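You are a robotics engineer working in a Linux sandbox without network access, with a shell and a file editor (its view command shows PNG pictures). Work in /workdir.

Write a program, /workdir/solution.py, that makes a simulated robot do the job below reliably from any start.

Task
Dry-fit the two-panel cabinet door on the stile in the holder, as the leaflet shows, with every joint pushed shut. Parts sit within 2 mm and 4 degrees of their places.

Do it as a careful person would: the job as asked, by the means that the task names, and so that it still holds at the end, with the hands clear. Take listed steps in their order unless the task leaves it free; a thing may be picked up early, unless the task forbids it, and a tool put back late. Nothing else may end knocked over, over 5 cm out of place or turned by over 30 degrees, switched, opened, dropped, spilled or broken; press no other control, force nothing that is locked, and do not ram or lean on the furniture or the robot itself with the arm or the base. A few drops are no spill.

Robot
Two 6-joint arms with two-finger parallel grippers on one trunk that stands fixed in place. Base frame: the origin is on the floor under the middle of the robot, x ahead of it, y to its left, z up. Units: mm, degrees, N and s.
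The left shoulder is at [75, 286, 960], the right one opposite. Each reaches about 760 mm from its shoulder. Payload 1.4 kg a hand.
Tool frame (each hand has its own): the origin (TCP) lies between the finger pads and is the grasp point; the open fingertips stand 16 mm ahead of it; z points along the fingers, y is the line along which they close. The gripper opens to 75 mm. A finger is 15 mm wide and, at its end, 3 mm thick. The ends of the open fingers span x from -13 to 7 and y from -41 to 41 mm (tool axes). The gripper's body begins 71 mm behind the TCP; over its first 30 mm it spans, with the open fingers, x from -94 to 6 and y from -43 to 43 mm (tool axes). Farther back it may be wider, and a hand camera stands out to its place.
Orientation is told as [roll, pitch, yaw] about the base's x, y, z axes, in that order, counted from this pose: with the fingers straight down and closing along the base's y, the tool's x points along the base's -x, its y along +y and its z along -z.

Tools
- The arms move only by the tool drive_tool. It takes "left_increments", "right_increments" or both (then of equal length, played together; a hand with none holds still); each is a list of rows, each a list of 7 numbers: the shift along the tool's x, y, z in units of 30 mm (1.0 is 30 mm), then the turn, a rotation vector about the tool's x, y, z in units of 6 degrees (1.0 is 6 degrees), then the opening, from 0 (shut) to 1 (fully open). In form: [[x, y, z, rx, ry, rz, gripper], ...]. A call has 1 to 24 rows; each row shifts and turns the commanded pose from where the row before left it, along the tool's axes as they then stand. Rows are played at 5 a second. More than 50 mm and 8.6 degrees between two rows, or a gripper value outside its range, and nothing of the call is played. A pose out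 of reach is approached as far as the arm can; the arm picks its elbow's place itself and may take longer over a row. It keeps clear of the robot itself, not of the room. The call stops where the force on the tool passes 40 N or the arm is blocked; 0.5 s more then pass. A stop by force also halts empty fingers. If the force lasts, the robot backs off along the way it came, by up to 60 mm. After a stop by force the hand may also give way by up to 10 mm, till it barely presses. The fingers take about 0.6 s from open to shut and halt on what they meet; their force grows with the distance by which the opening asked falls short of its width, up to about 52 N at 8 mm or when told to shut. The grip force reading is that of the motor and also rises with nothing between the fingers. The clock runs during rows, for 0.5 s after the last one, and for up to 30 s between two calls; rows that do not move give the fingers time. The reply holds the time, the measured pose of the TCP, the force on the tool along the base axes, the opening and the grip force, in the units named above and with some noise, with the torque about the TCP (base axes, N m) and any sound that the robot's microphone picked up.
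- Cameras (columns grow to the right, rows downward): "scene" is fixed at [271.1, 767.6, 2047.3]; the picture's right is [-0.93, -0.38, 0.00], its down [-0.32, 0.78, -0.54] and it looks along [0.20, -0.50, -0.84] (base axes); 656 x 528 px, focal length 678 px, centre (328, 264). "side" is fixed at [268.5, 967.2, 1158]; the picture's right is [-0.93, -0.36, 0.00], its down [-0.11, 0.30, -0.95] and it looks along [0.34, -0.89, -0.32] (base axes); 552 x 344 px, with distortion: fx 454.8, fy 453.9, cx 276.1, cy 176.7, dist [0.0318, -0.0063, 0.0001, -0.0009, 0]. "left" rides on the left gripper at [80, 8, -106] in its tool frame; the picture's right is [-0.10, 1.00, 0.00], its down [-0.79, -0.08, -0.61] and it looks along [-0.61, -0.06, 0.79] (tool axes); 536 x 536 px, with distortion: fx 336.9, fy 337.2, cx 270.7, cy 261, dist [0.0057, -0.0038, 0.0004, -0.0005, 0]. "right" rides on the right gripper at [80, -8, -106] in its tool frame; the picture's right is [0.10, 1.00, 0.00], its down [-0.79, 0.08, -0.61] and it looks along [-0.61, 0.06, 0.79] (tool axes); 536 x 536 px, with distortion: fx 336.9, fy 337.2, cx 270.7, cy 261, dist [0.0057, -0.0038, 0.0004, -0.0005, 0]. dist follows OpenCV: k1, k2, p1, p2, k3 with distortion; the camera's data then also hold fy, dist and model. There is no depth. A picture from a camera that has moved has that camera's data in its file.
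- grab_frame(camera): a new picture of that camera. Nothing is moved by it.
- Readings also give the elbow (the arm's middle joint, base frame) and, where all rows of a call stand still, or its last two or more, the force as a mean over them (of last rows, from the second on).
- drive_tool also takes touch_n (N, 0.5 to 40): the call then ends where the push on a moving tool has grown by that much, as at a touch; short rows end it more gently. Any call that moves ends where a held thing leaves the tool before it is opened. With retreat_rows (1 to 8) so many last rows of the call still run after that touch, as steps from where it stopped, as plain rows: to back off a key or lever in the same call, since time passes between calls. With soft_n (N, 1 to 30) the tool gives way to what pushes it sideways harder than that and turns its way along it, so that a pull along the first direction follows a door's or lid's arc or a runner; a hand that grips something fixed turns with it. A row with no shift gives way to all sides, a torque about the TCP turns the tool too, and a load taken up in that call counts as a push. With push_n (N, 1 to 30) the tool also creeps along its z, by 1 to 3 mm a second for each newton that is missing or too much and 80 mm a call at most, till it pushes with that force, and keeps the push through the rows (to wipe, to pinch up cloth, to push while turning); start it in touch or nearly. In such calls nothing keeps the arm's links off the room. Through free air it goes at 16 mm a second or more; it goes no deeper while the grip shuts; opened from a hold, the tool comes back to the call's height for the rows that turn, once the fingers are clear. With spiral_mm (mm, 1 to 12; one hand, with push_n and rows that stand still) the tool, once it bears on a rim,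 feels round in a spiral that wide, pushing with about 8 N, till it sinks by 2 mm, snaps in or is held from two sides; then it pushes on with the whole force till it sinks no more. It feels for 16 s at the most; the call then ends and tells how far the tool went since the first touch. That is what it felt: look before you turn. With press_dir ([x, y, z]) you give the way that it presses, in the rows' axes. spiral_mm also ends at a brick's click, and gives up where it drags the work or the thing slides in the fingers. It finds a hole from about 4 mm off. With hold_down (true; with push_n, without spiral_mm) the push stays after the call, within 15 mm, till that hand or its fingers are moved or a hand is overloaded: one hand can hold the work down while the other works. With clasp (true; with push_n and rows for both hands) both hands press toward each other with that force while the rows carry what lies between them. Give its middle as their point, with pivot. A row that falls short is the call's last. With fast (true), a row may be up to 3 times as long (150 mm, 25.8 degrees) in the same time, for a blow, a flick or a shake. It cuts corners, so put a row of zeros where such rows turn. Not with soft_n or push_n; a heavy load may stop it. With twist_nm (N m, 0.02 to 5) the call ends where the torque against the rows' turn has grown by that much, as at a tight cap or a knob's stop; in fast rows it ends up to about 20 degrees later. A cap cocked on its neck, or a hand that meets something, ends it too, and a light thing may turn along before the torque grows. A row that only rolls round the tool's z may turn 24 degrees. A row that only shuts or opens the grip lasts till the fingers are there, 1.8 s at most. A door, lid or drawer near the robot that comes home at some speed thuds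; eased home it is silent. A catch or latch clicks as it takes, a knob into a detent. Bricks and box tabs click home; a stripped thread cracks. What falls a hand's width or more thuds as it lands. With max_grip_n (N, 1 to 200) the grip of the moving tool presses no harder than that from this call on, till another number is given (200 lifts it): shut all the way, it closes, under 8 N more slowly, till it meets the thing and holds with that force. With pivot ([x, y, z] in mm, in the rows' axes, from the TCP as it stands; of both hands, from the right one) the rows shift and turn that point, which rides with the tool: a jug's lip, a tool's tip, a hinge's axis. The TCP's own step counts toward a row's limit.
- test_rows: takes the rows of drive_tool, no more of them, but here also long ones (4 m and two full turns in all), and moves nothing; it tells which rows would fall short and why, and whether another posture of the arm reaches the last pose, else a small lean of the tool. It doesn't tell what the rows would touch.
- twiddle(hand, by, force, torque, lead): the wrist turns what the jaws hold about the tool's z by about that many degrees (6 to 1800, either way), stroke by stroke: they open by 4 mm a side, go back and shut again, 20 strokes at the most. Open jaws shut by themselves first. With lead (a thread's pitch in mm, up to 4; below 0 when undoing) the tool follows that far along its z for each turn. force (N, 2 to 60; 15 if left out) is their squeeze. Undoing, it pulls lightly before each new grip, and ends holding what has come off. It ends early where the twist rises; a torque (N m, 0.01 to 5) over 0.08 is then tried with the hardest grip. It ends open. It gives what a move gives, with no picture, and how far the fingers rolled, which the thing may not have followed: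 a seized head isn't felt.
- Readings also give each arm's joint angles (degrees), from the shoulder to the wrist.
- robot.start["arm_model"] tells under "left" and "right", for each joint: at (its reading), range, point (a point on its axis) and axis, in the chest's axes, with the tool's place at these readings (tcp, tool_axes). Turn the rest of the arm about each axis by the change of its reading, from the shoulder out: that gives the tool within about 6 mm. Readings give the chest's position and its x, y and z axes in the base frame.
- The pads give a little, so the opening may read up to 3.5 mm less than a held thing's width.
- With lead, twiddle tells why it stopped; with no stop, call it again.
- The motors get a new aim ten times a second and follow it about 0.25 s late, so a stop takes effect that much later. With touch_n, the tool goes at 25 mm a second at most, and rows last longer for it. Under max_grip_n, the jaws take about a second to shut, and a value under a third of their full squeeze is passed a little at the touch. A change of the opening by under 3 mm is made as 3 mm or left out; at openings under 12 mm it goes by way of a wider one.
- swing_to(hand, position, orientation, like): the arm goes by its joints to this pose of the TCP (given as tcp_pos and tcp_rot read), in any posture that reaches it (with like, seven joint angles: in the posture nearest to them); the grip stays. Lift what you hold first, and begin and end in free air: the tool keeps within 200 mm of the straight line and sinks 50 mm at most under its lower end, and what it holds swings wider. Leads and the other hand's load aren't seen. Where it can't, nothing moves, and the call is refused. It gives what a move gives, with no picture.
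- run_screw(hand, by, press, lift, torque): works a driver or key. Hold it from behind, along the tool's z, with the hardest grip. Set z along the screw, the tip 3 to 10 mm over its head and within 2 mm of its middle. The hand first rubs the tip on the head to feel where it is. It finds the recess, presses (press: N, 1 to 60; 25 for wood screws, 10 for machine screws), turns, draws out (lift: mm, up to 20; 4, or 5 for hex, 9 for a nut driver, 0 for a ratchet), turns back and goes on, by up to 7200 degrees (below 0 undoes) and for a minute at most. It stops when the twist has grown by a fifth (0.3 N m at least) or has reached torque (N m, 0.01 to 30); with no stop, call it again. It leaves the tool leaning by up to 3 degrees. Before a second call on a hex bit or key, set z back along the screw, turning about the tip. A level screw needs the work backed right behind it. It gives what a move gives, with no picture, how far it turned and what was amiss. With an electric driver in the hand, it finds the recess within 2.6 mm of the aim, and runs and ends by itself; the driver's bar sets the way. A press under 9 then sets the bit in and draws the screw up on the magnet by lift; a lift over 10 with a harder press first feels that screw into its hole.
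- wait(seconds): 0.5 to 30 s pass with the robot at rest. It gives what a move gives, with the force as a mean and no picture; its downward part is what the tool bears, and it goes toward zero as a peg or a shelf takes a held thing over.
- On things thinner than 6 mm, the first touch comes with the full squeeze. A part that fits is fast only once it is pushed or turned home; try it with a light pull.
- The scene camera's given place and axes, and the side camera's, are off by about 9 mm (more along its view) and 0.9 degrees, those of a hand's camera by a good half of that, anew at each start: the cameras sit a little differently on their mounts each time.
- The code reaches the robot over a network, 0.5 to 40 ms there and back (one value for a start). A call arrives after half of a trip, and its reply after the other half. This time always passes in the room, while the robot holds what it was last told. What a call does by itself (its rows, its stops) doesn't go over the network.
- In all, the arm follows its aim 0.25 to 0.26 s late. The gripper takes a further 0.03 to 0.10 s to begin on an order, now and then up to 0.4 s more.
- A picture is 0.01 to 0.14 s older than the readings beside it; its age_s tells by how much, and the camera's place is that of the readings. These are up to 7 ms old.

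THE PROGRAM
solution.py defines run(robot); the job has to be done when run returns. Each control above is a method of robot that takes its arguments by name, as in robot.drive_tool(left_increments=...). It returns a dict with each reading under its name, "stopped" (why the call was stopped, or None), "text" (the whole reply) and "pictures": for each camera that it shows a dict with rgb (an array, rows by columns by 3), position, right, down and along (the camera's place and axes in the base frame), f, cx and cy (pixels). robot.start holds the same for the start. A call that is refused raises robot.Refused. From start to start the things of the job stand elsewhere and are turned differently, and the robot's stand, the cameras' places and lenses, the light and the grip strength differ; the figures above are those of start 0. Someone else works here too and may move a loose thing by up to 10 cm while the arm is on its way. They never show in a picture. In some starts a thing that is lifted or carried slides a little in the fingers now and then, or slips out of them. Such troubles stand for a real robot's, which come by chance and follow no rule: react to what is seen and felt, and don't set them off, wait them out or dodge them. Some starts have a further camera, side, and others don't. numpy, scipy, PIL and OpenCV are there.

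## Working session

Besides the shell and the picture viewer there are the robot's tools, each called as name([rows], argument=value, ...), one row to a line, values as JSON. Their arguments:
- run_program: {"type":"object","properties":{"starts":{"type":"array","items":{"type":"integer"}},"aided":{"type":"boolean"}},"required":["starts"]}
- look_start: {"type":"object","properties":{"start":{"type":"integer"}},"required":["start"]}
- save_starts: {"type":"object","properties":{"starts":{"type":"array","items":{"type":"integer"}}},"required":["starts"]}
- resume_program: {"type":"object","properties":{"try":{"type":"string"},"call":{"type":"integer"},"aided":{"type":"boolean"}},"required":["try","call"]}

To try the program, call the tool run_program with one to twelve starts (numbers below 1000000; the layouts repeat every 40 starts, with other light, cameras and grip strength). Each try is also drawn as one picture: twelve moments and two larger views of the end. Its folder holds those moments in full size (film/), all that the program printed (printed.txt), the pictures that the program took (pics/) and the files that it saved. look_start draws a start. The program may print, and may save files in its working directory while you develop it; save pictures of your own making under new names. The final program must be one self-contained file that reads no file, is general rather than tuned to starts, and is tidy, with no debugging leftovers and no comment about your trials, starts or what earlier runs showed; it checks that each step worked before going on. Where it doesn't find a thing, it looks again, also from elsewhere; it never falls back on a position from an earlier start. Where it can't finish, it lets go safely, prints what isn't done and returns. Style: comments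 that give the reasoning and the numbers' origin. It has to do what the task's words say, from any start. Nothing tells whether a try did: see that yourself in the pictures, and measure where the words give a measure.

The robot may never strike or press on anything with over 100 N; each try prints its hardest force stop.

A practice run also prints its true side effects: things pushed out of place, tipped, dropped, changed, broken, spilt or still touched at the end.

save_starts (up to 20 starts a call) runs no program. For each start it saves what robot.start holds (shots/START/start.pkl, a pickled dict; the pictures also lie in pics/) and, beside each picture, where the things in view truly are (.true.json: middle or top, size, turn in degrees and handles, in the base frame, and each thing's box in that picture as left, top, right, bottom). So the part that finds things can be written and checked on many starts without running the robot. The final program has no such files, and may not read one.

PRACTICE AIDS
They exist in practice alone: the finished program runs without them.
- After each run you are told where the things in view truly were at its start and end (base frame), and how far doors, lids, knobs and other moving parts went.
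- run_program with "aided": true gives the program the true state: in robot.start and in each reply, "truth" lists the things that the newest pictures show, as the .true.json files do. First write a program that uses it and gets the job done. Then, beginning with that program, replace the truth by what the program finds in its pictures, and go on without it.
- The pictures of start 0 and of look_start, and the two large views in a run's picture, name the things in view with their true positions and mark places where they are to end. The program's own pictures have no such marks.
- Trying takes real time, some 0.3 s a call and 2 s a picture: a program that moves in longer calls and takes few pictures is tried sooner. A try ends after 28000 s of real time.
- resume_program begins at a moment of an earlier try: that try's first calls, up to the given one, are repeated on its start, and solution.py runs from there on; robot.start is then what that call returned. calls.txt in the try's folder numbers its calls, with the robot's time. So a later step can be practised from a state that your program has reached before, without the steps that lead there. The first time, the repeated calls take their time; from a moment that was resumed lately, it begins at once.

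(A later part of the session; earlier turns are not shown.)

```bash
cd /workdir; cat src/e_arm.py src/f_parts.py
```

```text
# ---------------------------------------------------------------------------
# One arm: where it truly is, and how to make its soft joints go where they should
# ---------------------------------------------------------------------------

# The joints act like springs to their aims (N m a degree) and trail them by their friction
# (degrees); both follow from the torques and lags that the readings show.
STIFFNESS = np.array([80, 80, 80, 10, 10, 10]) * DEG
FRICTION = np.array([0.15, 0.42, 0.12, 0.1, 0.15, 0.15])
# Weights that the motors do not allow for may hang at these points: the link, then x, y and z.
BURDENS = np.array([(1, 0, 0, 200), (2, -60, 0, 200), (3, 0, 0, 74), (6, 0, 0, 0), (6, -90, 0, -100),
                    (6, 50, 40, -100), (6, 50, -40, -100)])
# How far the readings may be off: six joint zeros, the shoulder's pose, the tool's pose.
DOUBT = np.array([1.5, 1.5, 1.5, 4, 2, 2, 25, 22, 10, 1, 1, 1.2, 1.5, 1.5, 1.5, 0.6, 0.6, 0.6])
WOBBLE = np.array([1.0, 1.0, 1.0, 0.25, 0.25, 0.25])     # what that model leaves unexplained
LONGEST_LEAD = 215.0                    # with its aim 240 mm ahead, the arm counts as blocked


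class Setback(Exception):
    """A step went wrong in a way that a fresh look and another attempt may mend."""


class NoWay(Setback):
    """A move could not be planned; nothing has moved."""


class Arm:
    def __init__(self, robot, name):
        self.robot, self.name, self.side = robot, name, 1 if name == "left" else -1
        self.mount = camera_mount(self.side)
        self.error, self.doubt, self.sightings = np.zeros(18), np.diag(DOUBT), []
        self.local = np.eye(4)          # what the newest picture adds to the model
        # Why the joints lag: the burdens (N), each joint's friction and the rest (degrees).
        self.causes = np.concatenate([np.zeros(7), FRICTION, np.zeros(6)])
        self.cause_doubt = np.diag(np.concatenate([np.full(7, 1.5), FRICTION / 2, np.full(6, 0.15)]) ** 2)
        self.opening, self.squeeze = OPEN, 200
        self.held = self.grasp = None   # the part in the jaws, and the tool's pose in its frame
        self.gripped = 0.0              # the part's width between the jaws
        self.other = None
        self.read(robot.start)
        self.aim = self.q

    def read(self, reply):
        def get(key):
            return np.array(reply[f"{self.name}_{key}"], float)

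        roll, pitch, yaw = get("tcp_rot")
        joints = np.delete(get("joint angles"), 2)
        # The pose is told more finely than the angles, but is ambiguous near a stretched arm.
        fine, _ = inverse(self.side, pose(rz(yaw) @ ry(pitch) @ rx(roll) @ DOWN, get("tcp_pos")))
        self.q = fine if np.abs(fine - joints).max() < 0.5 else joints
        self.width, self.force = float(get("grip_width")), get("wrist_force")
        self.carry()

    def slipped(self):
        return self.held and self.width < self.gripped - 4.5

    def carry(self):
        if self.held:
            self.held.T = self.tool() @ inv(self.grasp)

    # -- where the arm is

    def model(self, q, error):
        return (exp6(error[..., 6:12]) @ forward(self.side, q + error[..., :6])
                @ exp6(error[..., 12:]))

    def tool(self, q=None):
        return self.local @ self.model(self.q if q is None else q, self.error)

    def solve(self, T):
        """The readings at which the tool is truly at T, and the leeway (mm) left to the limits."""
        T = inv(self.local @ exp6(self.error[6:12])) @ T @ inv(exp6(self.error[12:]))
        q, stretch = inverse(self.side, T)
        q = q - self.error[:6]
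        return q, np.minimum(stretch, 2 * np.minimum(q - LOW, HIGH - q).min(-1))

    def balls(self, q=None, opening=None):
        q = self.q if q is None else q
        base = self.local @ exp6(self.error[6:12])
        frames = links(self.side, q + self.error[:6])
        rest = np.stack([apply(base @ frames[int(n)], p) for n, *p, _ in LINK_BALLS], -2)
        hand = hand_centres(self.tool(q), self.width if opening is None else opening)
        return np.concatenate([hand, rest], -2)

    def screen(self):
        return Body("hand", hand_shape(round(self.width)), self.tool())

    def camera_doubt(self):
        """The spread of the camera's pose, in its own frame."""
        camera = self.model(self.q, self.error) @ self.mount
        moved = self.model(self.q, self.error + 0.01 * self.doubt.T) @ self.mount
        spread = log6(inv(camera) @ moved).T / 0.01
        return np.linalg.cholesky(spread @ spread.T + np.diag(WOBBLE ** 2))

    def learn(self, camera, covariance):
        """Refits the model to all sightings of the camera's true pose, this one included."""
        weight = np.linalg.inv(np.linalg.cholesky(covariance + np.diag(WOBBLE ** 2)))
        self.sightings = self.sightings[:8] + self.sightings[8:][-50:] + [(self.q, camera, weight)]
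        q, seen, weights = map(np.array, zip(*self.sightings))

        def misses(error):
            off = log6(inv(self.model(q, error[..., None, :]) @ self.mount) @ seen)
            return (weights @ off[..., None])[..., 0]

        for _ in range(3):
            miss = misses(self.error)
            J = ((misses(self.error + np.diag(0.01 * DOUBT)) - miss) / 0.01).reshape(18, -1).T
            trust = np.repeat(1 / (1 + (miss ** 2).sum(1) / 30), 6)[:, None]
            H = J.T @ (trust * J) + np.eye(18)
            step = np.linalg.solve(H, (trust * J).T @ miss.ravel() + self.error / DOUBT)
            self.error = self.error - DOUBT * step
        self.doubt = DOUBT[:, None] * np.linalg.cholesky(np.linalg.inv(H))

    def fix(self, camera):
        self.local = camera @ inv(self.model(self.q, self.error) @ self.mount)

    # -- moving

    def play(self, aims, **options):
        """Sends the joints' aims as rows. After a stop the robot aims at where it stands."""
        aims = np.vstack([self.aim, np.clip(aims, LOW, HIGH)])
        poses = forward(self.side, aims)
        steps = log6(inv(poses[:-1]) @ poses[1:])
        pieces = np.maximum(norm(steps[:, :3]) / 48, norm(steps[:, 3:]) / 8.2).astype(int) + 1
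        aims = np.vstack([np.linspace(a, b, n + 1)[1:] for a, b, n in zip(aims, aims[1:], pieces)])
        for at in range(0, len(aims), 24):
            poses = forward(self.side, np.vstack([self.aim, aims[at:at + 24]]))
            steps = log6(inv(poses[:-1]) @ poses[1:]) / (30, 30, 30, 6, 6, 6)
            rows = np.column_stack([steps, np.full(len(steps), self.opening / OPEN)])
            reply = self.robot.drive_tool(**{f"{self.name}_increments": rows.tolist()}, **options)
            self.aim = aims[at:at + 24][-1]
            self.read(reply)
            self.other.read(reply)
            if reply["stopped"]:
                self.aim = self.q
                raise Setback(f"the {self.name} arm was stopped: {reply['stopped']}")
            if "out of reach" in reply["text"]:
                self.anchor()

    def anchor(self):
        """Rows only tell steps, so the robot is once told in full the pose that it aims at."""
        T = forward(self.side, self.q)
        with warnings.catch_warnings():
            warnings.simplefilter("ignore")
            angles = Rotation.from_matrix(T[:3, :3] @ DOWN).as_euler("xyz", degrees=True)
        self.aim = self.q
        with contextlib.suppress(self.robot.Refused):
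            self.read(self.robot.swing_to(hand=self.name, position=T[:3, 3].tolist(),
                                          orientation=angles.tolist()))

    def glide(self, aims, speed=30.0, rest=1):
        """Through the given aims at up to `speed` mm a row, starting and ending gently."""
        aims = np.vstack([self.aim, aims])
        fine = np.vstack([np.linspace(a, b, 8, endpoint=False) for a, b in zip(aims, aims[1:])]
                         + [aims[-1]])
        poses = forward(self.side, fine)
        steps = log6(inv(poses[:-1]) @ poses[1:])
        length = np.maximum(norm(steps[:, :3]), 5 * norm(steps[:, 3:])) / speed
        way = np.concatenate([[0], np.cumsum(length + 1e-9)])
        count = int(np.ceil(way[-1] + min(2.0, way[-1])))
        pace = np.minimum(np.minimum(np.arange(count), np.arange(count)[::-1]) + 1, 3)
        marks = np.cumsum(pace) / pace.sum() * way[-1]
        rows = np.column_stack([np.interp(marks, way, column) for column in fine.T])
        self.play(np.vstack([rows] + [rows[-1]] * rest))

    def lead(self, q, force, point=PINCH):
        """How far the aims must be ahead of the joints to exert a force at a point of the tool."""
        q = q + self.error[:6]
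        return torques(self.side, q, apply(forward(self.side, q), point), force) / STIFFNESS

    def lags(self, q, travel):
        """What each cause adds to the joints' lag, when they have just travelled to q."""
        frames = np.array(links(self.side, q))[BURDENS[:, 0]]
        points = apply(frames, BURDENS[:, None, 1:])[:, 0]
        sags = torques(self.side, q, points, Z) * (np.arange(6) <= BURDENS[:, :1]) / STIFFNESS
        return np.hstack([sags.T, np.diag(np.tanh(travel / 0.15)), np.eye(6)])

    def aim_for(self, q, travel=np.zeros(6)):
        """The aims at which the joints come to rest at q, in free air."""
        load = self.lead(q, Z * self.held.kind.weight, inv(self.grasp)[:3, 3]) if self.held else 0
        return q + self.lags(q, travel) @ self.causes + load

    def learn_lag(self, q, travel):
        """A Kalman step on what the joints have fallen short of q; wild misses count little."""
        H, miss = self.lags(q, travel), q - self.q
        P = self.cause_doubt + np.diag([0] * 13 + [0.03 ** 2] * 6)
        # The robot's own solution for the joints is a millimetre or so off, more than that when
        # it is put in degrees of a stretched arm.
        slack = inverse(self.side, pose(EYE, 1.5 * EYE) @ forward(self.side, q))[0] - q
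        S = H @ P @ H.T + np.diag((0.7 * FRICTION) ** 2) + slack.T @ slack
        gain = P @ H.T @ np.linalg.inv(S) / (1 + miss @ np.linalg.solve(S, miss) / 40)
        self.causes, self.cause_doubt = self.causes + gain @ miss, P - gain @ H @ P

    def give(self, q):
        """How many mm the aim has to go down for each newton of a push, in a stack of postures."""
        ahead = self.tool(q[..., None, :] + np.eye(6))[..., 2, 3] - self.tool(q)[..., None, 2, 3]
        return (ahead ** 2 / DEG / 1000 / STIFFNESS).sum(-1)

    def through(self, path, speed=30.0, free=False, force=0 * Z, point=PINCH):
        """Takes the joints through a path of readings, bearing with a force on what they meet.

        If the path ends in `free` air, it teaches how the joints lag.
        """
        travels = np.diff([self.q, *path], axis=0)
        self.glide([self.aim_for(q, travel) + self.lead(q, force, point)
                    for q, travel in zip(path, travels)], speed)
        if free:
            log_lag(self, path[-1], travels[-1])
            self.learn_lag(path[-1], travels[-1])

    def straight(self, T):
        """The readings along a straight line from here to T."""
        start = self.tool()
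        way = log6(inv(start) @ T)
        count = int(max(norm(way[:3]) / 12, norm(way[3:]) / 4)) + 1
        path, leeway = self.solve(start @ exp6(np.linspace(0, way, count + 1)[1:]))
        if leeway.min() < -3:
            raise NoWay(f"the {self.name} arm does not reach")
        return list(path)

    def move(self, T, speed=12.0, **options):
        self.through(self.straight(T), speed, **options)

    def settle(self, T, within=1.2, tries=4, points=(PINCH,)):
        """Moves to T and nudges until some points of the tool are there: the joints stick and slip."""
        self.move(T, free=True)
        goal, _ = self.solve(T)
        for attempt in range(tries):
            miss = norm((apply(self.tool(), points) - apply(T, points)) * (1, 1, 0.5)).max()
            if miss < within:
                break
            if miss > 6: say('FAR', attempt, self.name, log6(inv(T) @ self.tool()), goal - self.q, self.force)
            if miss > 8 and attempt > 1:
                raise Setback(f"something holds the {self.name} arm back")
            self.glide([self.aim + 0.8 * (goal - self.q)])

    def shove(self, travel, force, point=PINCH, aside=0 * Z, sway=1.0):
        """Pushes down through a point of the tool, on something that may give by `travel`.

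        The push swings round the vertical, as the joints' friction would else cant the part;
        `sway` scales that swing across the door.
        """
        q, _ = self.solve(shift(z=-np.linspace(0, travel, 24)) @ self.tool())
        give = self.give(q[-1])
        force = min(force, LONGEST_LEAD / give)
        ramp = int(force * give / 40) + 1
        down = np.interp(range(24), (-1, ramp, 22 - ramp, 22), (0, force, force, 2))
        swing = np.interp(range(24), (ramp - 1, 20 - ramp, 22 - ramp), (0, 1, 0))[:, None]
        circle = rz(65 * np.arange(24))[..., 0] * (sway, 1, 0)
        forces = swing * (min(force / 3, 2 + force / 12) * circle + aside) - np.outer(down, Z)
        with contextlib.suppress(Setback):
            self.play(q + self.aim_for(q[-1]) - q[-1] + self.lead(q[-1], forces, point))
        self.relax(-Z, point)

    def relax(self, force=0 * Z, point=PINCH):
        self.glide([self.aim_for(self.q) + self.lead(self.q, force, point)])

    def jaws(self, opening, squeeze=200):
        self.opening, options = float(np.clip(opening, 0, OPEN)), {}
        if squeeze != self.squeeze:
            self.squeeze = options["max_grip_n"] = squeeze
        self.play([self.aim] * 3, **options)


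# ---------------------------------------------------------------------------
# The parts: how they can be gripped, and where they go
# ---------------------------------------------------------------------------

HALF_TURNS = [pose(R) for R in (EYE, rz(180), rx(180), ry(180))]


def grips(closing, points, approaches, beyond, cost=0.0):
    """Tool poses that close along a part's axis, with the tips `beyond` mm past a point."""
    return [(pose(np.column_stack([np.cross(y, z), y, z]), p + (beyond - 16) * z), closing, cost)
            for p in np.array(points, float) for z in approaches
            for y in (EYE[closing], -EYE[closing])]


def fan(middle, axis, angles):
    return turn(axis, np.array(angles)) @ middle


class Kind:
    """`flips` leave the part the same; the grasps are given once and repeated for every flip."""

    def __init__(self, shape, weight, flips, grasps, lift=32, leans=(0,)):
        self.shape, self.weight, self.flips = shape, weight, np.array(flips)
        self.lift, self.leans = lift, leans
        radius = shape.half[1]
        x, z = grid(*[np.linspace(radius - h, h - radius, int(np.ceil(h / 9)) + 1)
                      for h in shape.half[::2]])
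        self.balls, self.radii = np.column_stack([x, 0 * x, z]), np.full(len(x), radius)
        rows = {tuple((flip @ T).round(1).ravel() + 0.0): (flip @ T, 2 * shape.half[axis], cost)
                for flip in HALF_TURNS for T, axis, cost in grasps}
        T, width, cost = map(np.array, zip(*rows.values()))
        palm = hand_centres(T, width)[:, ~FINGER_BALLS]
        free = box_gaps(palm, HAND_BALLS[~FINGER_BALLS, 3], np.eye(4), shape.half).min(1) > 5
        self.grasps = Grasps(T[free], width[free], cost[free], self.way_out(T[free]))

    def way_out(self, grasps):
        """How far a hand has to draw back from a grasp till even shut fingers are 12 mm clear."""
        steps = np.arange(24, 130, 6)
        fingers = hand_centres(grasps[..., None, :, :] @ shift(z=-steps), 0)[..., FINGER_BALLS, :]
        gaps = box_gaps(fingers, HAND_BALLS[FINGER_BALLS, 3], np.eye(4), self.shape.half).min(-1)
        return steps[(gaps > 12).argmax(-1)]

    def flip_between(self, a, b, within):
        """The flip that turns pose a into pose b, to within so many degrees, or None."""
        return next((flip for flip in self.flips if norm(log6(inv(a @ flip) @ b)[3:]) < within), None)


class Grasps:
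    def __init__(self, T, width, cost, back):
        self.T, self.width, self.cost, self.back = T, width, cost, back
        self.approach = np.maximum(back, 42)    # from this far back the part is looked at

    def __getitem__(self, index):
        return Grasps(self.T[index], self.width[index], self.cost[index], self.back[index])


def rail_grasps():
    """Across the width the fingers cross the grooves; along them they could slip in."""
    return (grips(0, [(0, 0, z) for z in (0, 22, 44)], fan(Y, 0, range(-60, 61, 15)), 5)
            + grips(1, [(0, 0, z) for z in (0, 25, 50)], fan(-Z, 1, range(0, 151, 30)), 3, 0.1))


# Weights are those of pine, beech and plywood of these sizes.
TENON_KIND = Kind(TENON, 0.04, HALF_TURNS,
                  grips(0, [(0, 0, 10.5)], fan(-Z, 0, (0, 20, 35, 45, 52, 60, 70, 80, 90)), 6.5)
                  + grips(0, [(0, 0, 10.5)], fan(-Z, 0, (60, 75, 90, 105, 120)), 1.0, 1.0)
                  + grips(1, [(0, 0, 10.5)], fan(-Z, 1, (0, 25, 50, 75)), 4.5, 0.2))
NARROW_KIND = Kind(NARROW_RAIL, 0.5, HALF_TURNS[::2], rail_grasps())
WIDE_KIND = Kind(WIDE_RAIL, 0.6, HALF_TURNS, rail_grasps())
STILE_KIND = Kind(STILE, 1.5, HALF_TURNS[:2], [
    grasp for x in (0, 32, 60) for grasp in
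    grips(1, [(x, 0, 8)], fan(-Z, 1, range(-60, 61, 15)), 2, x / 150)
    + (grips(2, [(x, 0, 0)], fan(Y, 2, range(-45, 46, 15)), 5, x / 150) if x else [])],
    45, (0, 10, 20, 30, 40))
PANEL_KIND = Kind(PANEL, 0.6, HALF_TURNS,
                  grips(1, [(x, 0, 60) for x in (0, 24, 48)], fan(-Z, 1, range(-60, 61, 20)), 3)
                  + grips(1, [(x, 0, z) for x in (48.5, 25) for z in (0, 30, 58)],
                          fan(-X, 1, (-60, -40, -20, -8, 0, 8, 20, 40, 60)), 3), 40)


class Part(Body):
    shape = property(lambda self: self.kind.shape)      # a closer look may change a rail's kind

    def __init__(self, name, kind, T=np.eye(4), carrier=None):
        self.name, self.kind, self.T, self.carrier, self.examined = name, kind, T, carrier, False
        self.jammed = False             # in its seat, so that it has to come out again
        self.home = carrier and (carrier, inv(carrier.T) @ T)       # its place in its tray


def upward(T):
    """The pose, turned over about its x axis if need be so that its z axis points up."""
    return T if T[2, 2] > 0 else T @ HALF_TURNS[2]


class Seat:
    """A part's place on its base. It goes in straight down, and meets its mates `entry` mm above.

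    Each of its `ways` is an angle by which the part may lean toward the robot (where the arm
    does not reach otherwise), a height at which the hand lets go, and the cost of that. `joints`
    are the places along it where it is a push fit, and `pushes` the forces that the grip passes
    on. A part for a long, blunt slot comes in tilted by `wedge` degrees, one edge first. The seat
    sways with its `rails`, which can lean by 7 degrees and swivel by 4 on their tenons.
    """

    def __init__(self, name, kind, base, offset, entry, ways, joints=(), pushes=(), wedge=0,
                 rails=()):
        self.name, self.kind, self.base, self.offset = name, kind, base, offset
        self.entry, self.ways, self.joints = entry, ways, joints
        self.pushes, self.wedge, self.rails = pushes, wedge, rails
        self.part = None

    @property
    def upright(self):
        return (self.base.part if isinstance(self.base, Seat) else self.base).T @ self.offset

    @property
    def T(self):
        if not self.rails:
            return self.upright
        ideal, actual, weights = [], [], np.tile((5, 5, 1), len(self.rails))
        for rail in self.rails:
            groove = 19 * np.sign((inv(rail.offset) @ self.offset)[0, 3]) * (self.kind is PANEL_KIND)
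            points = np.array([(-6, 0, 65), (6, 0, 65), (0, 0, -65)]) + groove * X
            ideal += [*apply(rail.upright, points)]
            actual += [*apply(rail.part.T, points)]
        a, b = (np.average(points, 0, weights) for points in (ideal, actual))
        R = Rotation.align_vectors(actual - b, ideal - a, weights)[0].as_matrix()
        return pose(R, b - R @ a) @ self.upright

    def flip(self, part):
        """How a part that is at least started into this seat is turned in it, or else None."""
        misses = self.misses(part.T)
        if part.kind is self.kind and not part.jammed and np.abs(misses[:, :2]).max() < 4 and (
                -4 < misses[:, 2].max() < self.entry - 1):
            return self.kind.flip_between(self.T, part.T, 12)

    def snap(self, T):
        """The pose nearest to T that the seat allows: only height and a little tilt are free."""
        place, half = self.T, self.kind.shape.half
        if self.gaps(T).max() < 0.5:
            return place
        # The play is about half a millimetre at the mouth; a long part tilts by its joints' gaps.
        off = log6(inv(place) @ T)
        loose = 0.6 / max(self.entry - abs(off[2]), 8) / DEG
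        tilt = np.clip(off[3:5], -loose, loose)
        tilt[1] = off[4] if half[0] > 50 else tilt[1]
        foot = Z * (8 - half[2]) * np.sign(place[2, 2])
        return place @ shift(z=off[2]) @ about(foot, rx(tilt[0]) @ ry(tilt[1]))

    def gaps(self, T):
        """How far each joint stands open."""
        ends = self.kind.shape.half[0] * np.array([-1, 1])
        return np.interp(self.joints or [0], ends, self.misses(T)[:, 2])

    def misses(self, T):
        """How far each end of the lower edge of a part at T is off: along, across and up."""
        half = self.kind.shape.half
        off = inv(upward(self.T)) @ T
        ends = np.array([(s * half[0], 0, -half[2]) for s in (-1, 1)])
        return apply(off, ends * np.sign(np.diag(off)[:3])) - ends


def seats(holder):
    """The leaflet's six steps. A tenon goes in by half its length; the grooves are 8.6 mm deep."""
    def tenons(name, z, rails):
        return [Seat(f"{name} {place} tenon", TENON_KIND, stile, shift(x, 0, z), 19.5,
                     [(0, 0, 0), (0, 6, 0.8)], [0], (14, 22), rails=rails[i:i + 1])
                for i, (place, x) in enumerate(places)]

    places = list(zip(("left", "middle", "right"), MORTISES))
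    stile = Seat("lower stile", STILE_KIND, holder, np.eye(4), 30, pushes=(4, 4, 5), wedge=8,
                 ways=[(0, 0, 0)] + [(lean, 24, 0.3 + (lean / 12) ** 2)
                                     for lean in (4, 8, 12, 15, 19, 24, 30)])
    rails = [Seat(f"{place} rail", NARROW_KIND if x else WIDE_KIND, stile,
                  pose(rz(180 * (x > 0)), (x, 0, 87.5)), 19.5, [(0, 0, 0)], [0], (16, 26, 34))
             for place, x in places]
    # From 40 mm deep in its grooves a panel slides on by its own weight. Where the arm reaches it
    # only leaning far, it is set into their mouth and stood up from there.
    ways = ([(lean, hold, hold / 150 + lean ** 2 / 60) for lean in (0, 3, 6) for hold in (20, 50, 80, 100)]
            + [(lean, 133, 1.3 + lean / 20) for lean in (6, 10, 14, 18, 23)])
    panels = [Seat(f"{place} panel", PANEL_KIND, stile, shift(x, 0, 86), 138.6, ways, rails=rails[i:i + 2])
              for i, (place, x) in enumerate(zip(("left", "right"), BAYS))]
    # The panel farther to the side goes first, as the hand's camera then hangs into the other bay.
    panels.sort(key=lambda seat: -abs(apply(holder.T, seat.offset[:3, 3])[1]))
    top = Seat("upper stile", STILE_KIND, stile, pose(rx(180), (0, 0, 175)), 19.5,
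               [(0, 0, 0), (0, 9, 0.2), (0, 14, 0.5)], MORTISES, (16,), rails=rails)
    return [stile, *tenons("lower", 22.5, []), *rails, *panels, *tenons("upper", 152.5, rails), top]
```

```bash
cd /workdir; cat src/g_cell.py; cat src/l_job.py
```

```text
# ---------------------------------------------------------------------------
# The work cell: what is known of the things, looking at them, and getting past them
# ---------------------------------------------------------------------------

SOFT = 0.5                              # less support than this: not seen where it was expected
ASKEW = 2.5                             # a rail that leans by more degrees has to be set upright
PARKED = np.array([-85, 0, 88, 80, 90, 0.0])    # beside the shoulder, hiding none of the bench


def tipped(T, axis, angle, centre=None):
    """Tool poses turned about an axis through their pinch, or through another centre."""
    R = exp6(np.concatenate([0 * axis, axis * angle], -1))[..., :3, :3]
    centre = apply(T, PINCH) if centre is None else centre
    return pose(R, centre - (R @ centre[..., None])[..., 0]) @ T


def squared(grasp):
    """The nearest grasp at which both pads lie flat on the part."""
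    closing = grasp[:3, 1]
    axis = EYE[np.abs(closing).argmax()] * np.sign(closing[np.abs(closing).argmax()])
    grasp = tipped(grasp, unit(np.cross(closing, axis)), angle_between(closing, axis))
    return shift(*-axis * (axis @ grasp[:3, 3])) @ grasp


def zone(lo, hi):
    middle, half = bounds(corners(lo, hi))
    return Body("zone", block_shape(2 * half), shift(*middle))


class Cell:
    def __init__(self, robot):
        self.robot, self.bodies = robot, []
        self.left, self.right = self.arms = [Arm(robot, name) for name in ("left", "right")]
        self.left.other, self.right.other = self.right, self.left
        self.rng = np.random.default_rng(1)
        self.holder, self.door = None, []       # door: the parts that are in their seats
        self.seats, self.unseen = [], []
        self.cameras = {}                       # the poses of the room's cameras, once known
        self.setbacks = 0                       # at the present step
        self.missing = []                       # groups of bodies whose place is not known
        self.displaced = {}                     # where things stood that have to be put back
        self.keep_out = [zone((-150, -460, 0), (160, 460, 850))]        # the robot's own trunk

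    @property
    def fixed(self):
        return [self.holder, *self.door]

    def group(self, body):
        """A body by itself, or a tray followed by all that stands in it."""
        tray = body.carrier or body
        return [tray] + [other for other in self.bodies if other.carrier is tray]

    def leaders(self):
        return [body for body in self.bodies if not body.carrier and body not in self.fixed]

    def lose(self, body):
        group = self.group(body)
        group[0].examined = False
        for bodies in (self.bodies, self.door):
            bodies[:] = [other for other in bodies if other not in group]
        self.missing.append(group)

    def open_seats(self):
        return [seat for seat in self.seats if seat.part not in self.door]

    def seat(self, seat, part, flip):
        """From now on the part counts as a piece of the door, with the axes of its seat."""
        seat.part, part.T, part.examined = part, seat.snap(part.T @ inv(flip)), True
        self.door.append(part)

    def hand_with(self, part):
        return next((arm for arm in self.arms if arm.held is part), None)

    # -- looking

    def picture(self, camera):
        view = View(self.robot.grab_frame(camera=camera)["pictures"][camera])
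        view.screens = [arm.screen() for arm in self.arms]
        return view

    def view(self, arm):
        view = self.picture(arm.name)
        view.T = arm.tool() @ arm.mount
        return view

    def look(self, arms, freedoms=(), reach=12, views=None, least=SOFT):
        """Fits the hand cameras, and what the freedoms set free, to new pictures.

        Nothing is changed unless every freed body that is in sight was found.
        """
        views = views or [self.view(arm) for arm in arms]
        cameras = [Freedom([view] + [arm.held] * bool(arm.held), view.T, arm.camera_doubt())
                   for arm, view in zip(arms, views)]
        freed = [body for freedom in freedoms for body in freedom.members]
        fit = Fit(views, list(dict.fromkeys(self.fixed + freed)), self.bodies,
                  [*freedoms, *cameras], reach)
        fit.found = fit.support()[0] > least and fit.support()[1] > 8 and all(
            share > least or length < 5 for share, length in
            (fit.support(freedom.members) for freedom in freedoms if freedom.vital))
        if not fit.found:
            fit.place(0 * fit.x)
            return fit
        for arm, view, camera in zip(arms, views, cameras):
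            share, length = fit.support(self.fixed, view)
            if share > 0.6 and length > 60:
                arm.learn(view.T, fit.covariance(camera))
            arm.fix(view.T)
        for arm in self.arms:
            if arm.held:
                arm.grasp = inv(arm.held.T) @ arm.tool() if arm.held in freed else arm.grasp
        return fit

    def locate(self, arms, freedoms, reach=12, least=SOFT):
        """A look that has to succeed; the vital freedoms are widened until it does."""
        views = [self.view(arm) for arm in arms]
        for share in (SOFT, SOFT, least):
            if self.look(arms, freedoms, reach, views, share).found:
                return
            reach = 1.6 * reach
            for freedom in freedoms:
                freedom.spread = freedom.spread * (1.8 if freedom.vital else 1)
        raise Setback(f"the {freedoms[0].members[0].name} is not where it should be")

    def resting(self, body, mm):
        """A loose thing can slide on the bench; so can a tray, with all that stands in it."""
        group = self.group(body)
        return Freedom(group, pose(EYE, group[0].T[:3, 3]), [mm, mm, 0.4, 0.3, 0.3, mm / 3])

    def loose(self, body, mm):
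        """As above; besides, a part in a tray has 1.5 mm of play, and leans by up to 6 degrees."""
        return [self.resting(body, mm)] + [
            Freedom([part], part.T @ shift(z=8 - part.shape.half[2]),
                    [1, 0.4, 0.3, min(mm / 2, 4), 0.3, 0.3], vital=part is body)
            for part in self.group(body)[1:] if part is body or part.shape is PANEL]

    def lean(self, rail):
        return log6(inv(self.door[0].T) @ rail.part.T @ inv(rail.offset))[3]

    def rocking(self):
        """The freedoms of the door so far, once the play in it is set back to its middle.

        It has about 1 mm along the holder. The rails right themselves, unless the panels' weight
        keeps them leaning.
        """
        seated = [seat for seat in self.seats if seat.part in self.door]
        rails = [seat for seat in seated if seat.part.name == "rail"]
        offsets = [inv(seat.T) @ seat.snap(seat.part.T) for seat in seated]
        offsets[0] = offsets[0] @ shift(np.clip((inv(self.holder.T) @ self.door[0].T)[0, 3], -1.2, 1.2))
        leans = {rail: self.lean(rail) for rail in rails if abs(self.lean(rail)) > ASKEW}
        for seat, offset in zip(seated, offsets):
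            seat.part.T = seat.T @ offset
            if seat in leans:
                seat.part.T = self.door[0].T @ about(22.5 * Z, rx(leans[seat])) @ seat.offset
        freedoms = [Freedom(list(self.door), self.holder.T @ shift(z=-22.5),
                            [0.6, 0.25, 0.3, 0.4, 0.1, 0.08], vital=False)]
        groups = [[seat.part for seat in seated if seat is rail or seat.rails == [rail]]
                  for rail in rails] + [[seat.part] for seat in seated if len(seat.rails) > 1]
        for group in groups:
            foot = self.door[0].T @ shift((inv(self.door[0].T) @ group[0].T)[0, 3], 0, 22.5)
            freedoms.append(Freedom(group, foot, [0.5, 0.3, 0, 1.0, 0, 35 / group[0].shape.half[0]],
                                    vital=False))
        if groups:
            freedoms.append(Freedom(sum(groups, []), self.door[0].T @ shift(z=22.5), [0, 0, 0, 2, 0, 0]))
        return freedoms

    @staticmethod
    def in_jaws(arm, mm=2.5, degrees=5.0):
        """A gripped part can slide along the pads and turn about the line of closing."""
        arm.grasp = squared(arm.grasp)
        arm.carry()
        return Freedom([arm.held], arm.tool() @ shift(*PINCH), [mm, 0.4, mm, 0.8, degrees, 0.8])

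    # -- getting about

    def obstacles(self, *but):
        """While something tall is missing, all the room that it might take up is kept out of."""
        unseen = any(body.shape is LEAFLET or body.shape is PANEL and body.carrier
                     for group in self.missing for body in group)
        return [body for body in self.bodies + self.keep_out + self.unseen * unseen if body not in but]

    def gaps(self, arm, q, opening=None, but=()):
        """How far the arm, and what it holds, stays clear of all else in these postures."""
        balls, other = arm.balls(q, opening), arm.other.balls()
        things = self.obstacles(arm.held, *but)
        gap = np.minimum(body_gap(balls, ARM_RADII, things),
                         ball_gap(balls, ARM_RADII, other, ARM_RADII))
        if arm.held:
            kind = arm.held.kind
            part = apply(arm.tool(q) @ inv(arm.grasp), kind.balls)
            own = slice(len(HAND_BALLS), None)
            gap = np.minimum.reduce([
                gap, body_gap(part, kind.radii, things), ball_gap(part, kind.radii, other, ARM_RADII),
                ball_gap(part, kind.radii, balls[..., own, :], ARM_RADII[own])])
        return gap

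    def route(self, arm, goal):
        """The shortest clear way over a few likely stops; its legs are only checked when needed."""
        ends = np.array([arm.q, goal])
        tools, end_gaps = arm.tool(ends), self.gaps(arm, ends)

        def clear(q):
            # The soft arm strays by about 10 mm on the way; near the ends less room must do.
            away = norm(arm.tool(q)[:, None, :3, 3] - tools[:, :3, 3])
            needed = np.minimum((end_gaps - 2 + 0.25 * away).min(1), 20 if arm.sightings else 45)
            return self.gaps(arm, q) > needed

        stops = [shift(back, 0, up) @ tools @ shift(z=out) for back, up, out in
                 ((0, 50, 0), (0, 0, -60), (-40, 110, 0), (-90, 60, 0), (-90, 190, 0))]
        stops, leeway = arm.solve(np.vstack(stops))
        stops = stops[leeway > 2]
        for count in (0, 60, 200):
            share = self.rng.uniform(size=(count, 6))
            extra = ends[0] + share * (ends[1] - ends[0]) + self.rng.normal(size=(count, 6)) * 22
            nodes = np.clip(np.vstack([stops, extra - (0, 15, 0, 0, 0, 0)]), LOW + 4, HIGH - 4)
            nodes[:, 2] = np.maximum(nodes[:, 2], 22)
            nodes = np.vstack([ends, nodes[clear(nodes)]]) if len(nodes) else ends
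            length = norm((nodes[:, None] - nodes) * (8, 8, 6, 4, 3, 2)) + 30
            checked = set()
            for _ in range(150):
                total, before = dijkstra(length, indices=1, return_predecessors=True)
                if np.isinf(total[0]):
                    break
                way = [0]
                while way[-1] != 1:
                    way.append(before[way[-1]])
                for a, b in set(zip(way, way[1:])) - checked:
                    leg = np.linspace(nodes[a], nodes[b], int(length[a, b] / 18) + 2)[1:-1]
                    if not clear(leg).all():
                        length[a, b] = length[b, a] = np.inf
                        break
                    checked.add((a, b))
                else:
                    return list(nodes[way[1:]])
        raise NoWay(f"the {arm.name} arm finds no clear way")

    def travel(self, arm, T):
        arm.local = np.eye(4)
        arm.carry()
        goal, leeway = arm.solve(T)
        if leeway < -3:
            raise NoWay(f"the {arm.name} arm does not reach")
        arm.through(self.route(arm, np.clip(goal, LOW, HIGH)), 24 if arm.held else 32, free=True)

    def shut(self, arm):
        """Shuts an empty hand, where nothing can get between its fingers."""
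        if self.gaps(arm, arm.q, 0) < 4:
            self.park(arm)
        arm.jaws(0)
        if arm.width > 4:
            arm.jaws(arm.width + 16)
            raise Setback(f"something is between the {arm.name} fingers")

    def park(self, arm):
        if norm(arm.q - PARKED) > 12:
            arm.local = np.eye(4)
            self.travel(arm, arm.tool(PARKED))

    def watch(self, arm, points, avoid=(), across=(), fresh=(), dips=(8, 22, 36, 50, 65),
              ranges=(190, 260, 340)):
        """Takes the arm's camera to where it sees the points, off the other arm's postures `avoid`.

        A line of sight at right angles to the ways `across` is preferred, and a posture unlike the
        postures `fresh`.
        """
        middle = points.mean(0)
        heading, dip, spin, far = grid(range(-100, 101, 20), dips, range(-90, 91, 45), ranges)
        # The fingers fill the picture's lower half, so the points go 16 degrees above its middle.
        sight = rz(heading) @ ry(dip)
        upside_down = np.array([[0, 0, 1], [1, 0, 0], [0, 1, 0]])
        cameras = pose(sight @ upside_down @ rz(spin) @ rx(-16),
                       middle - far[:, None] * sight[..., 0])
        q, leeway = arm.solve(cameras @ inv(arm.mount))
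        cost = far / 200 + np.abs(spin) / 400 + norm(q - arm.q) / 400
        for way in across:
            cost += 1.5 * np.abs(sight[..., 0] @ way)
        for posture in fresh:
            cost += 3 * np.exp(-(norm(q - posture) / 60) ** 2)
        index = np.flatnonzero(leeway > 10)
        index = index[self.gaps(arm, q[index]) > (22 if arm.sightings else 55)]
        other, screens = arm.other, [arm.other.screen()]
        walls = [body for body in self.fixed if not overlaps(points, [body])]
        for posture in avoid:
            index = index[ball_gap(arm.balls(q[index]), ARM_RADII, other.balls(posture, OPEN),
                                   ARM_RADII) > 30]
            screens = [Body("hand", screens[0].shape, other.tool(posture))]
        local = apply(inv(cameras), points)
        slope = local[..., :2] / np.maximum(local[..., 2:], 1)
        seen = (np.abs(slope) < 0.72).all(2) & (slope[..., 1] < -0.05)
        index = index[np.argsort((cost - 5 * seen.mean(1))[index])][:120]
        for i in index:
            seen[i] &= first_hit(cameras[i, :3, 3], points, screens + walls) > 1
        for i in index[np.argsort((cost - 5 * seen.mean(1))[index])][:15:3]:
            with contextlib.suppress(NoWay):
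                return self.travel(arm, cameras[i] @ inv(arm.mount))
        raise NoWay(f"the {arm.name} arm finds no place to look from")

    def attend(self, arm, poses, points):
        """Brings the arm to the first of its poses, with the other hand watching from the side."""
        watch = functools.partial(self.watch, arm.other, points, avoid=arm.solve(np.array(poses))[0],
                                  across=[(poses[0] @ arm.mount)[:3, 2]])
        try:
            watch()
            self.travel(arm, poses[0])
        except NoWay as e:
            say('NOWAY', e)
            with contextlib.suppress(NoWay):
                self.park(arm.other)
            self.travel(arm, poses[0])
            with contextlib.suppress(NoWay):
                watch()

    # -- the cameras on the hands

    def find_fingers(self, arm):
        """Locates the camera on its mount from the fingertips, seen dark against the wall."""
        for pitch, heading in ((78, -10), (88, -35), (70, 10), (95, 0)):
            self.travel(arm, pose(rz(heading * arm.side) @ ry(-pitch) @ DOWN,
                                  (450, 300 * arm.side, 1120)))
            mounts = []
            for opening in (45, OPEN):
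                arm.jaws(opening)
                mounts.append(mount_from_tips(self.picture(arm.name), arm.side, arm.width))
            if np.abs(log6(inv(mounts[0]) @ mounts[1])).max() < 0.8:
                arm.mount = mounts[1]
                return
        raise Setback(f"the {arm.name} camera does not show its fingertips")


def mount_from_tips(view, side, width):
    """The camera's pose in the tool's frame that puts both fingertips where the picture has them."""
    view.T = nominal = camera_mount(side)
    tips = np.array([(FINGERTIP + width / 2 * Y) * (1, sign, 1) for sign in (-1, 1)])
    seen = []
    for tip in tips:
        # A window round the tip, enlarged five times and turned so that the tip points up.
        at, beside = view.project(np.array([tip, tip + Y]))
        right = unit(beside - at)
        up = np.array([right[1], -right[0]])
        v, u = np.mgrid[-45:45:0.2, -45:45:0.2]
        where = (at + u[..., None] * right - v[..., None] * up).astype(np.float32)
        grey = cv2.remap(view.channels[..., 0], where, None, cv2.INTER_CUBIC)
        dark = grey < (np.percentile(grey, 3) + np.percentile(grey, 60)) / 2
        top = np.argmax(dark.any(1))
        seen.append(where[top, int(np.flatnonzero(dark[top:top + 7].any(0)).mean()) if dark.any()
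                          else 0])

    def misses(x):
        view.T = nominal @ exp6([*x[:3], 0, 0, x[3]])
        return np.append((view.project(tips) - seen).ravel(), x[3] / 5)

    misses(least_squares(misses, np.zeros(4)).x)
    return view.T


# ---------------------------------------------------------------------------
# The job
# ---------------------------------------------------------------------------

ATTEMPTS = 8                            # at one seat


def kit():
    """All that is to be found on the bench, in groups that move as one."""
    def tray(name, shape, part, kind, places):
        body = Body(name, shape, shift(z=TABLE + shape.half[2]))
        return [body] + [Part(part, kind, shift(x, y, TABLE + z), body) for x, y, z in places]

    return [[Body("leaflet", LEAFLET, shift(z=TABLE))],
            tray("stand", STAND, "panel", PANEL_KIND, [(0, -28, 78), (0, 28, 78)]),
            tray("block", BLOCK, "tenon", TENON_KIND, zip(*grid((-32.5, 32.5), (-50, 0, 50), [25]))),
            *([Part(name, kind)] for name, kind in [("stile", STILE_KIND), ("rail", NARROW_KIND)] * 2
              + [("rail", WIDE_KIND)])]


def choose(cell, seat):
    """The loose part that is to go into the seat."""
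    parts = [body for body in cell.bodies if body.shape is seat.kind.shape and body not in cell.door]
    if not parts:
        raise Setback(f"there is nothing to make the {seat.name} of")
    if seat.kind is STILE_KIND:
        # A stile on or behind the holder must go first: later it could not be got at.
        return max(parts, key=lambda part: apply(part.T, STILE.vertices)[:, 0].max()
                   - 3 * body_gap(apply(part.T, STILE_KIND.balls), STILE_KIND.radii, [cell.holder],
                                  bench=False))
    # The hand's camera trails below it, so the parts nearest to the robot are in its way.
    started = [part for part in parts if seat.flip(part) is not None]
    return min(started or parts, key=lambda part: min(pick_cost(cell, part), 9) + part.T[0, 3] / 200)


def fill(cell, seat):
    """Goes on from whatever state the work is in, until the seat holds its part."""
    for _ in range(8):
        part = cell.left.held or cell.right.held
        if not part:
            survey(cell)
            part = choose(cell, seat)
            if (flip := seat.flip(part)) is not None:
                return cell.seat(seat, part, flip)
        if part.shape is PANEL and part.carrier and pick_cost(cell, part) > 0.9:
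            bring_round(cell, part.carrier)
            continue
        plan = Plan(cell, part, seat)
        if np.isinf(plan.cost):
            if cell.hand_with(part):
                put_down(cell, cell.hand_with(part))
            raise Setback(f"no grasp gets the {part.name} into its seat")
        say('plan %.1f' % plan.cost, plan.arm.name, log6(plan.grasp.T), plan.lean, plan.way and (plan.way.lean, plan.way.hold))
        if not cell.hand_with(part):
            take(cell, plan, part)
        elif plan.way:
            return fit_part(cell, plan, part)
        else:
            hand_over(cell, plan, part)
    raise Setback(f"the {part.name} keeps changing hands")


def regain(cell):
    """After a setback: notes what has slipped out, and gets the hands clear of what they are at."""
    for arm in cell.arms:
        if arm.slipped():
            cell.lose(arm.held)
            arm.held = None
    for arm in sorted(cell.arms, key=lambda arm: bool(arm.held)):
        with contextlib.suppress(Setback):
            arm.relax()
            if cell.gaps(arm, arm.q) < 8 and (arm.held or arm.width > 2):
                arm.jaws(0 if arm.held else max(arm.opening, arm.width + 12))
            for _ in range(4):
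                if cell.gaps(arm, arm.q) < 8:
                    arm.move(shift(z=25) @ arm.tool() if arm.held else arm.tool() @ shift(z=-25))
    for arm in cell.arms:
        with contextlib.suppress(Setback):
            if not arm.held:
                cell.park(arm)


def persist(cell, step, attempts=ATTEMPTS):
    for cell.setbacks in range(attempts):
        try:
            return step()
        except Setback as setback:
            print(f"setback: {setback}")
            say('SETBACK', setback)
            regain(cell)
            if cell.setbacks == attempts - 1:
                raise


def complete(cell, seat):
    say('=====', seat.name)
    if seat in cell.open_seats():
        fill(cell, seat)
    # What stays just a little proud is pushed home by the parts above.
    if drive_home(cell, seat) > 4 and not seat.joints:
        cell.door.remove(seat.part)
        seat.part.jammed = True
        raise Setback(f"the {seat.name} is jammed")


def finish(cell):
    """A last firm push over each rail shuts whatever joint below still gapes by a hair."""
    top = cell.seats[-1]
    complete(cell, top)
    for x in top.joints:
        press(cell, top, x, FORCES[2:3])
    if drive_home(cell, top) > 1.5 * SHUT:
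        raise Setback("the joints do not shut")


def run(robot):
    cell = Cell(robot)
    try:
        for arm in cell.arms:
            arm.anchor()
        persist(cell, functools.partial(find_holder, cell), 3)
        cell.missing += kit()
        for seat in cell.seats:
            persist(cell, functools.partial(complete, cell, seat))
        persist(cell, functools.partial(finish, cell))
        print("The door is together.")
    except Setback:
        print("not done:", ", ".join(seat.name for seat in cell.open_seats()) or "the last joints")
    for arm in cell.arms:
        with contextlib.suppress(Setback):
            if arm.held:
                persist(cell, functools.partial(put_down, cell, arm), 3)
    try:
        persist(cell, functools.partial(put_back, cell), 4)
    except Setback:
        print("not done: the panels' stand is not back in its place")
    for arm in cell.arms:
        with contextlib.suppress(Setback):
            cell.park(arm)
```

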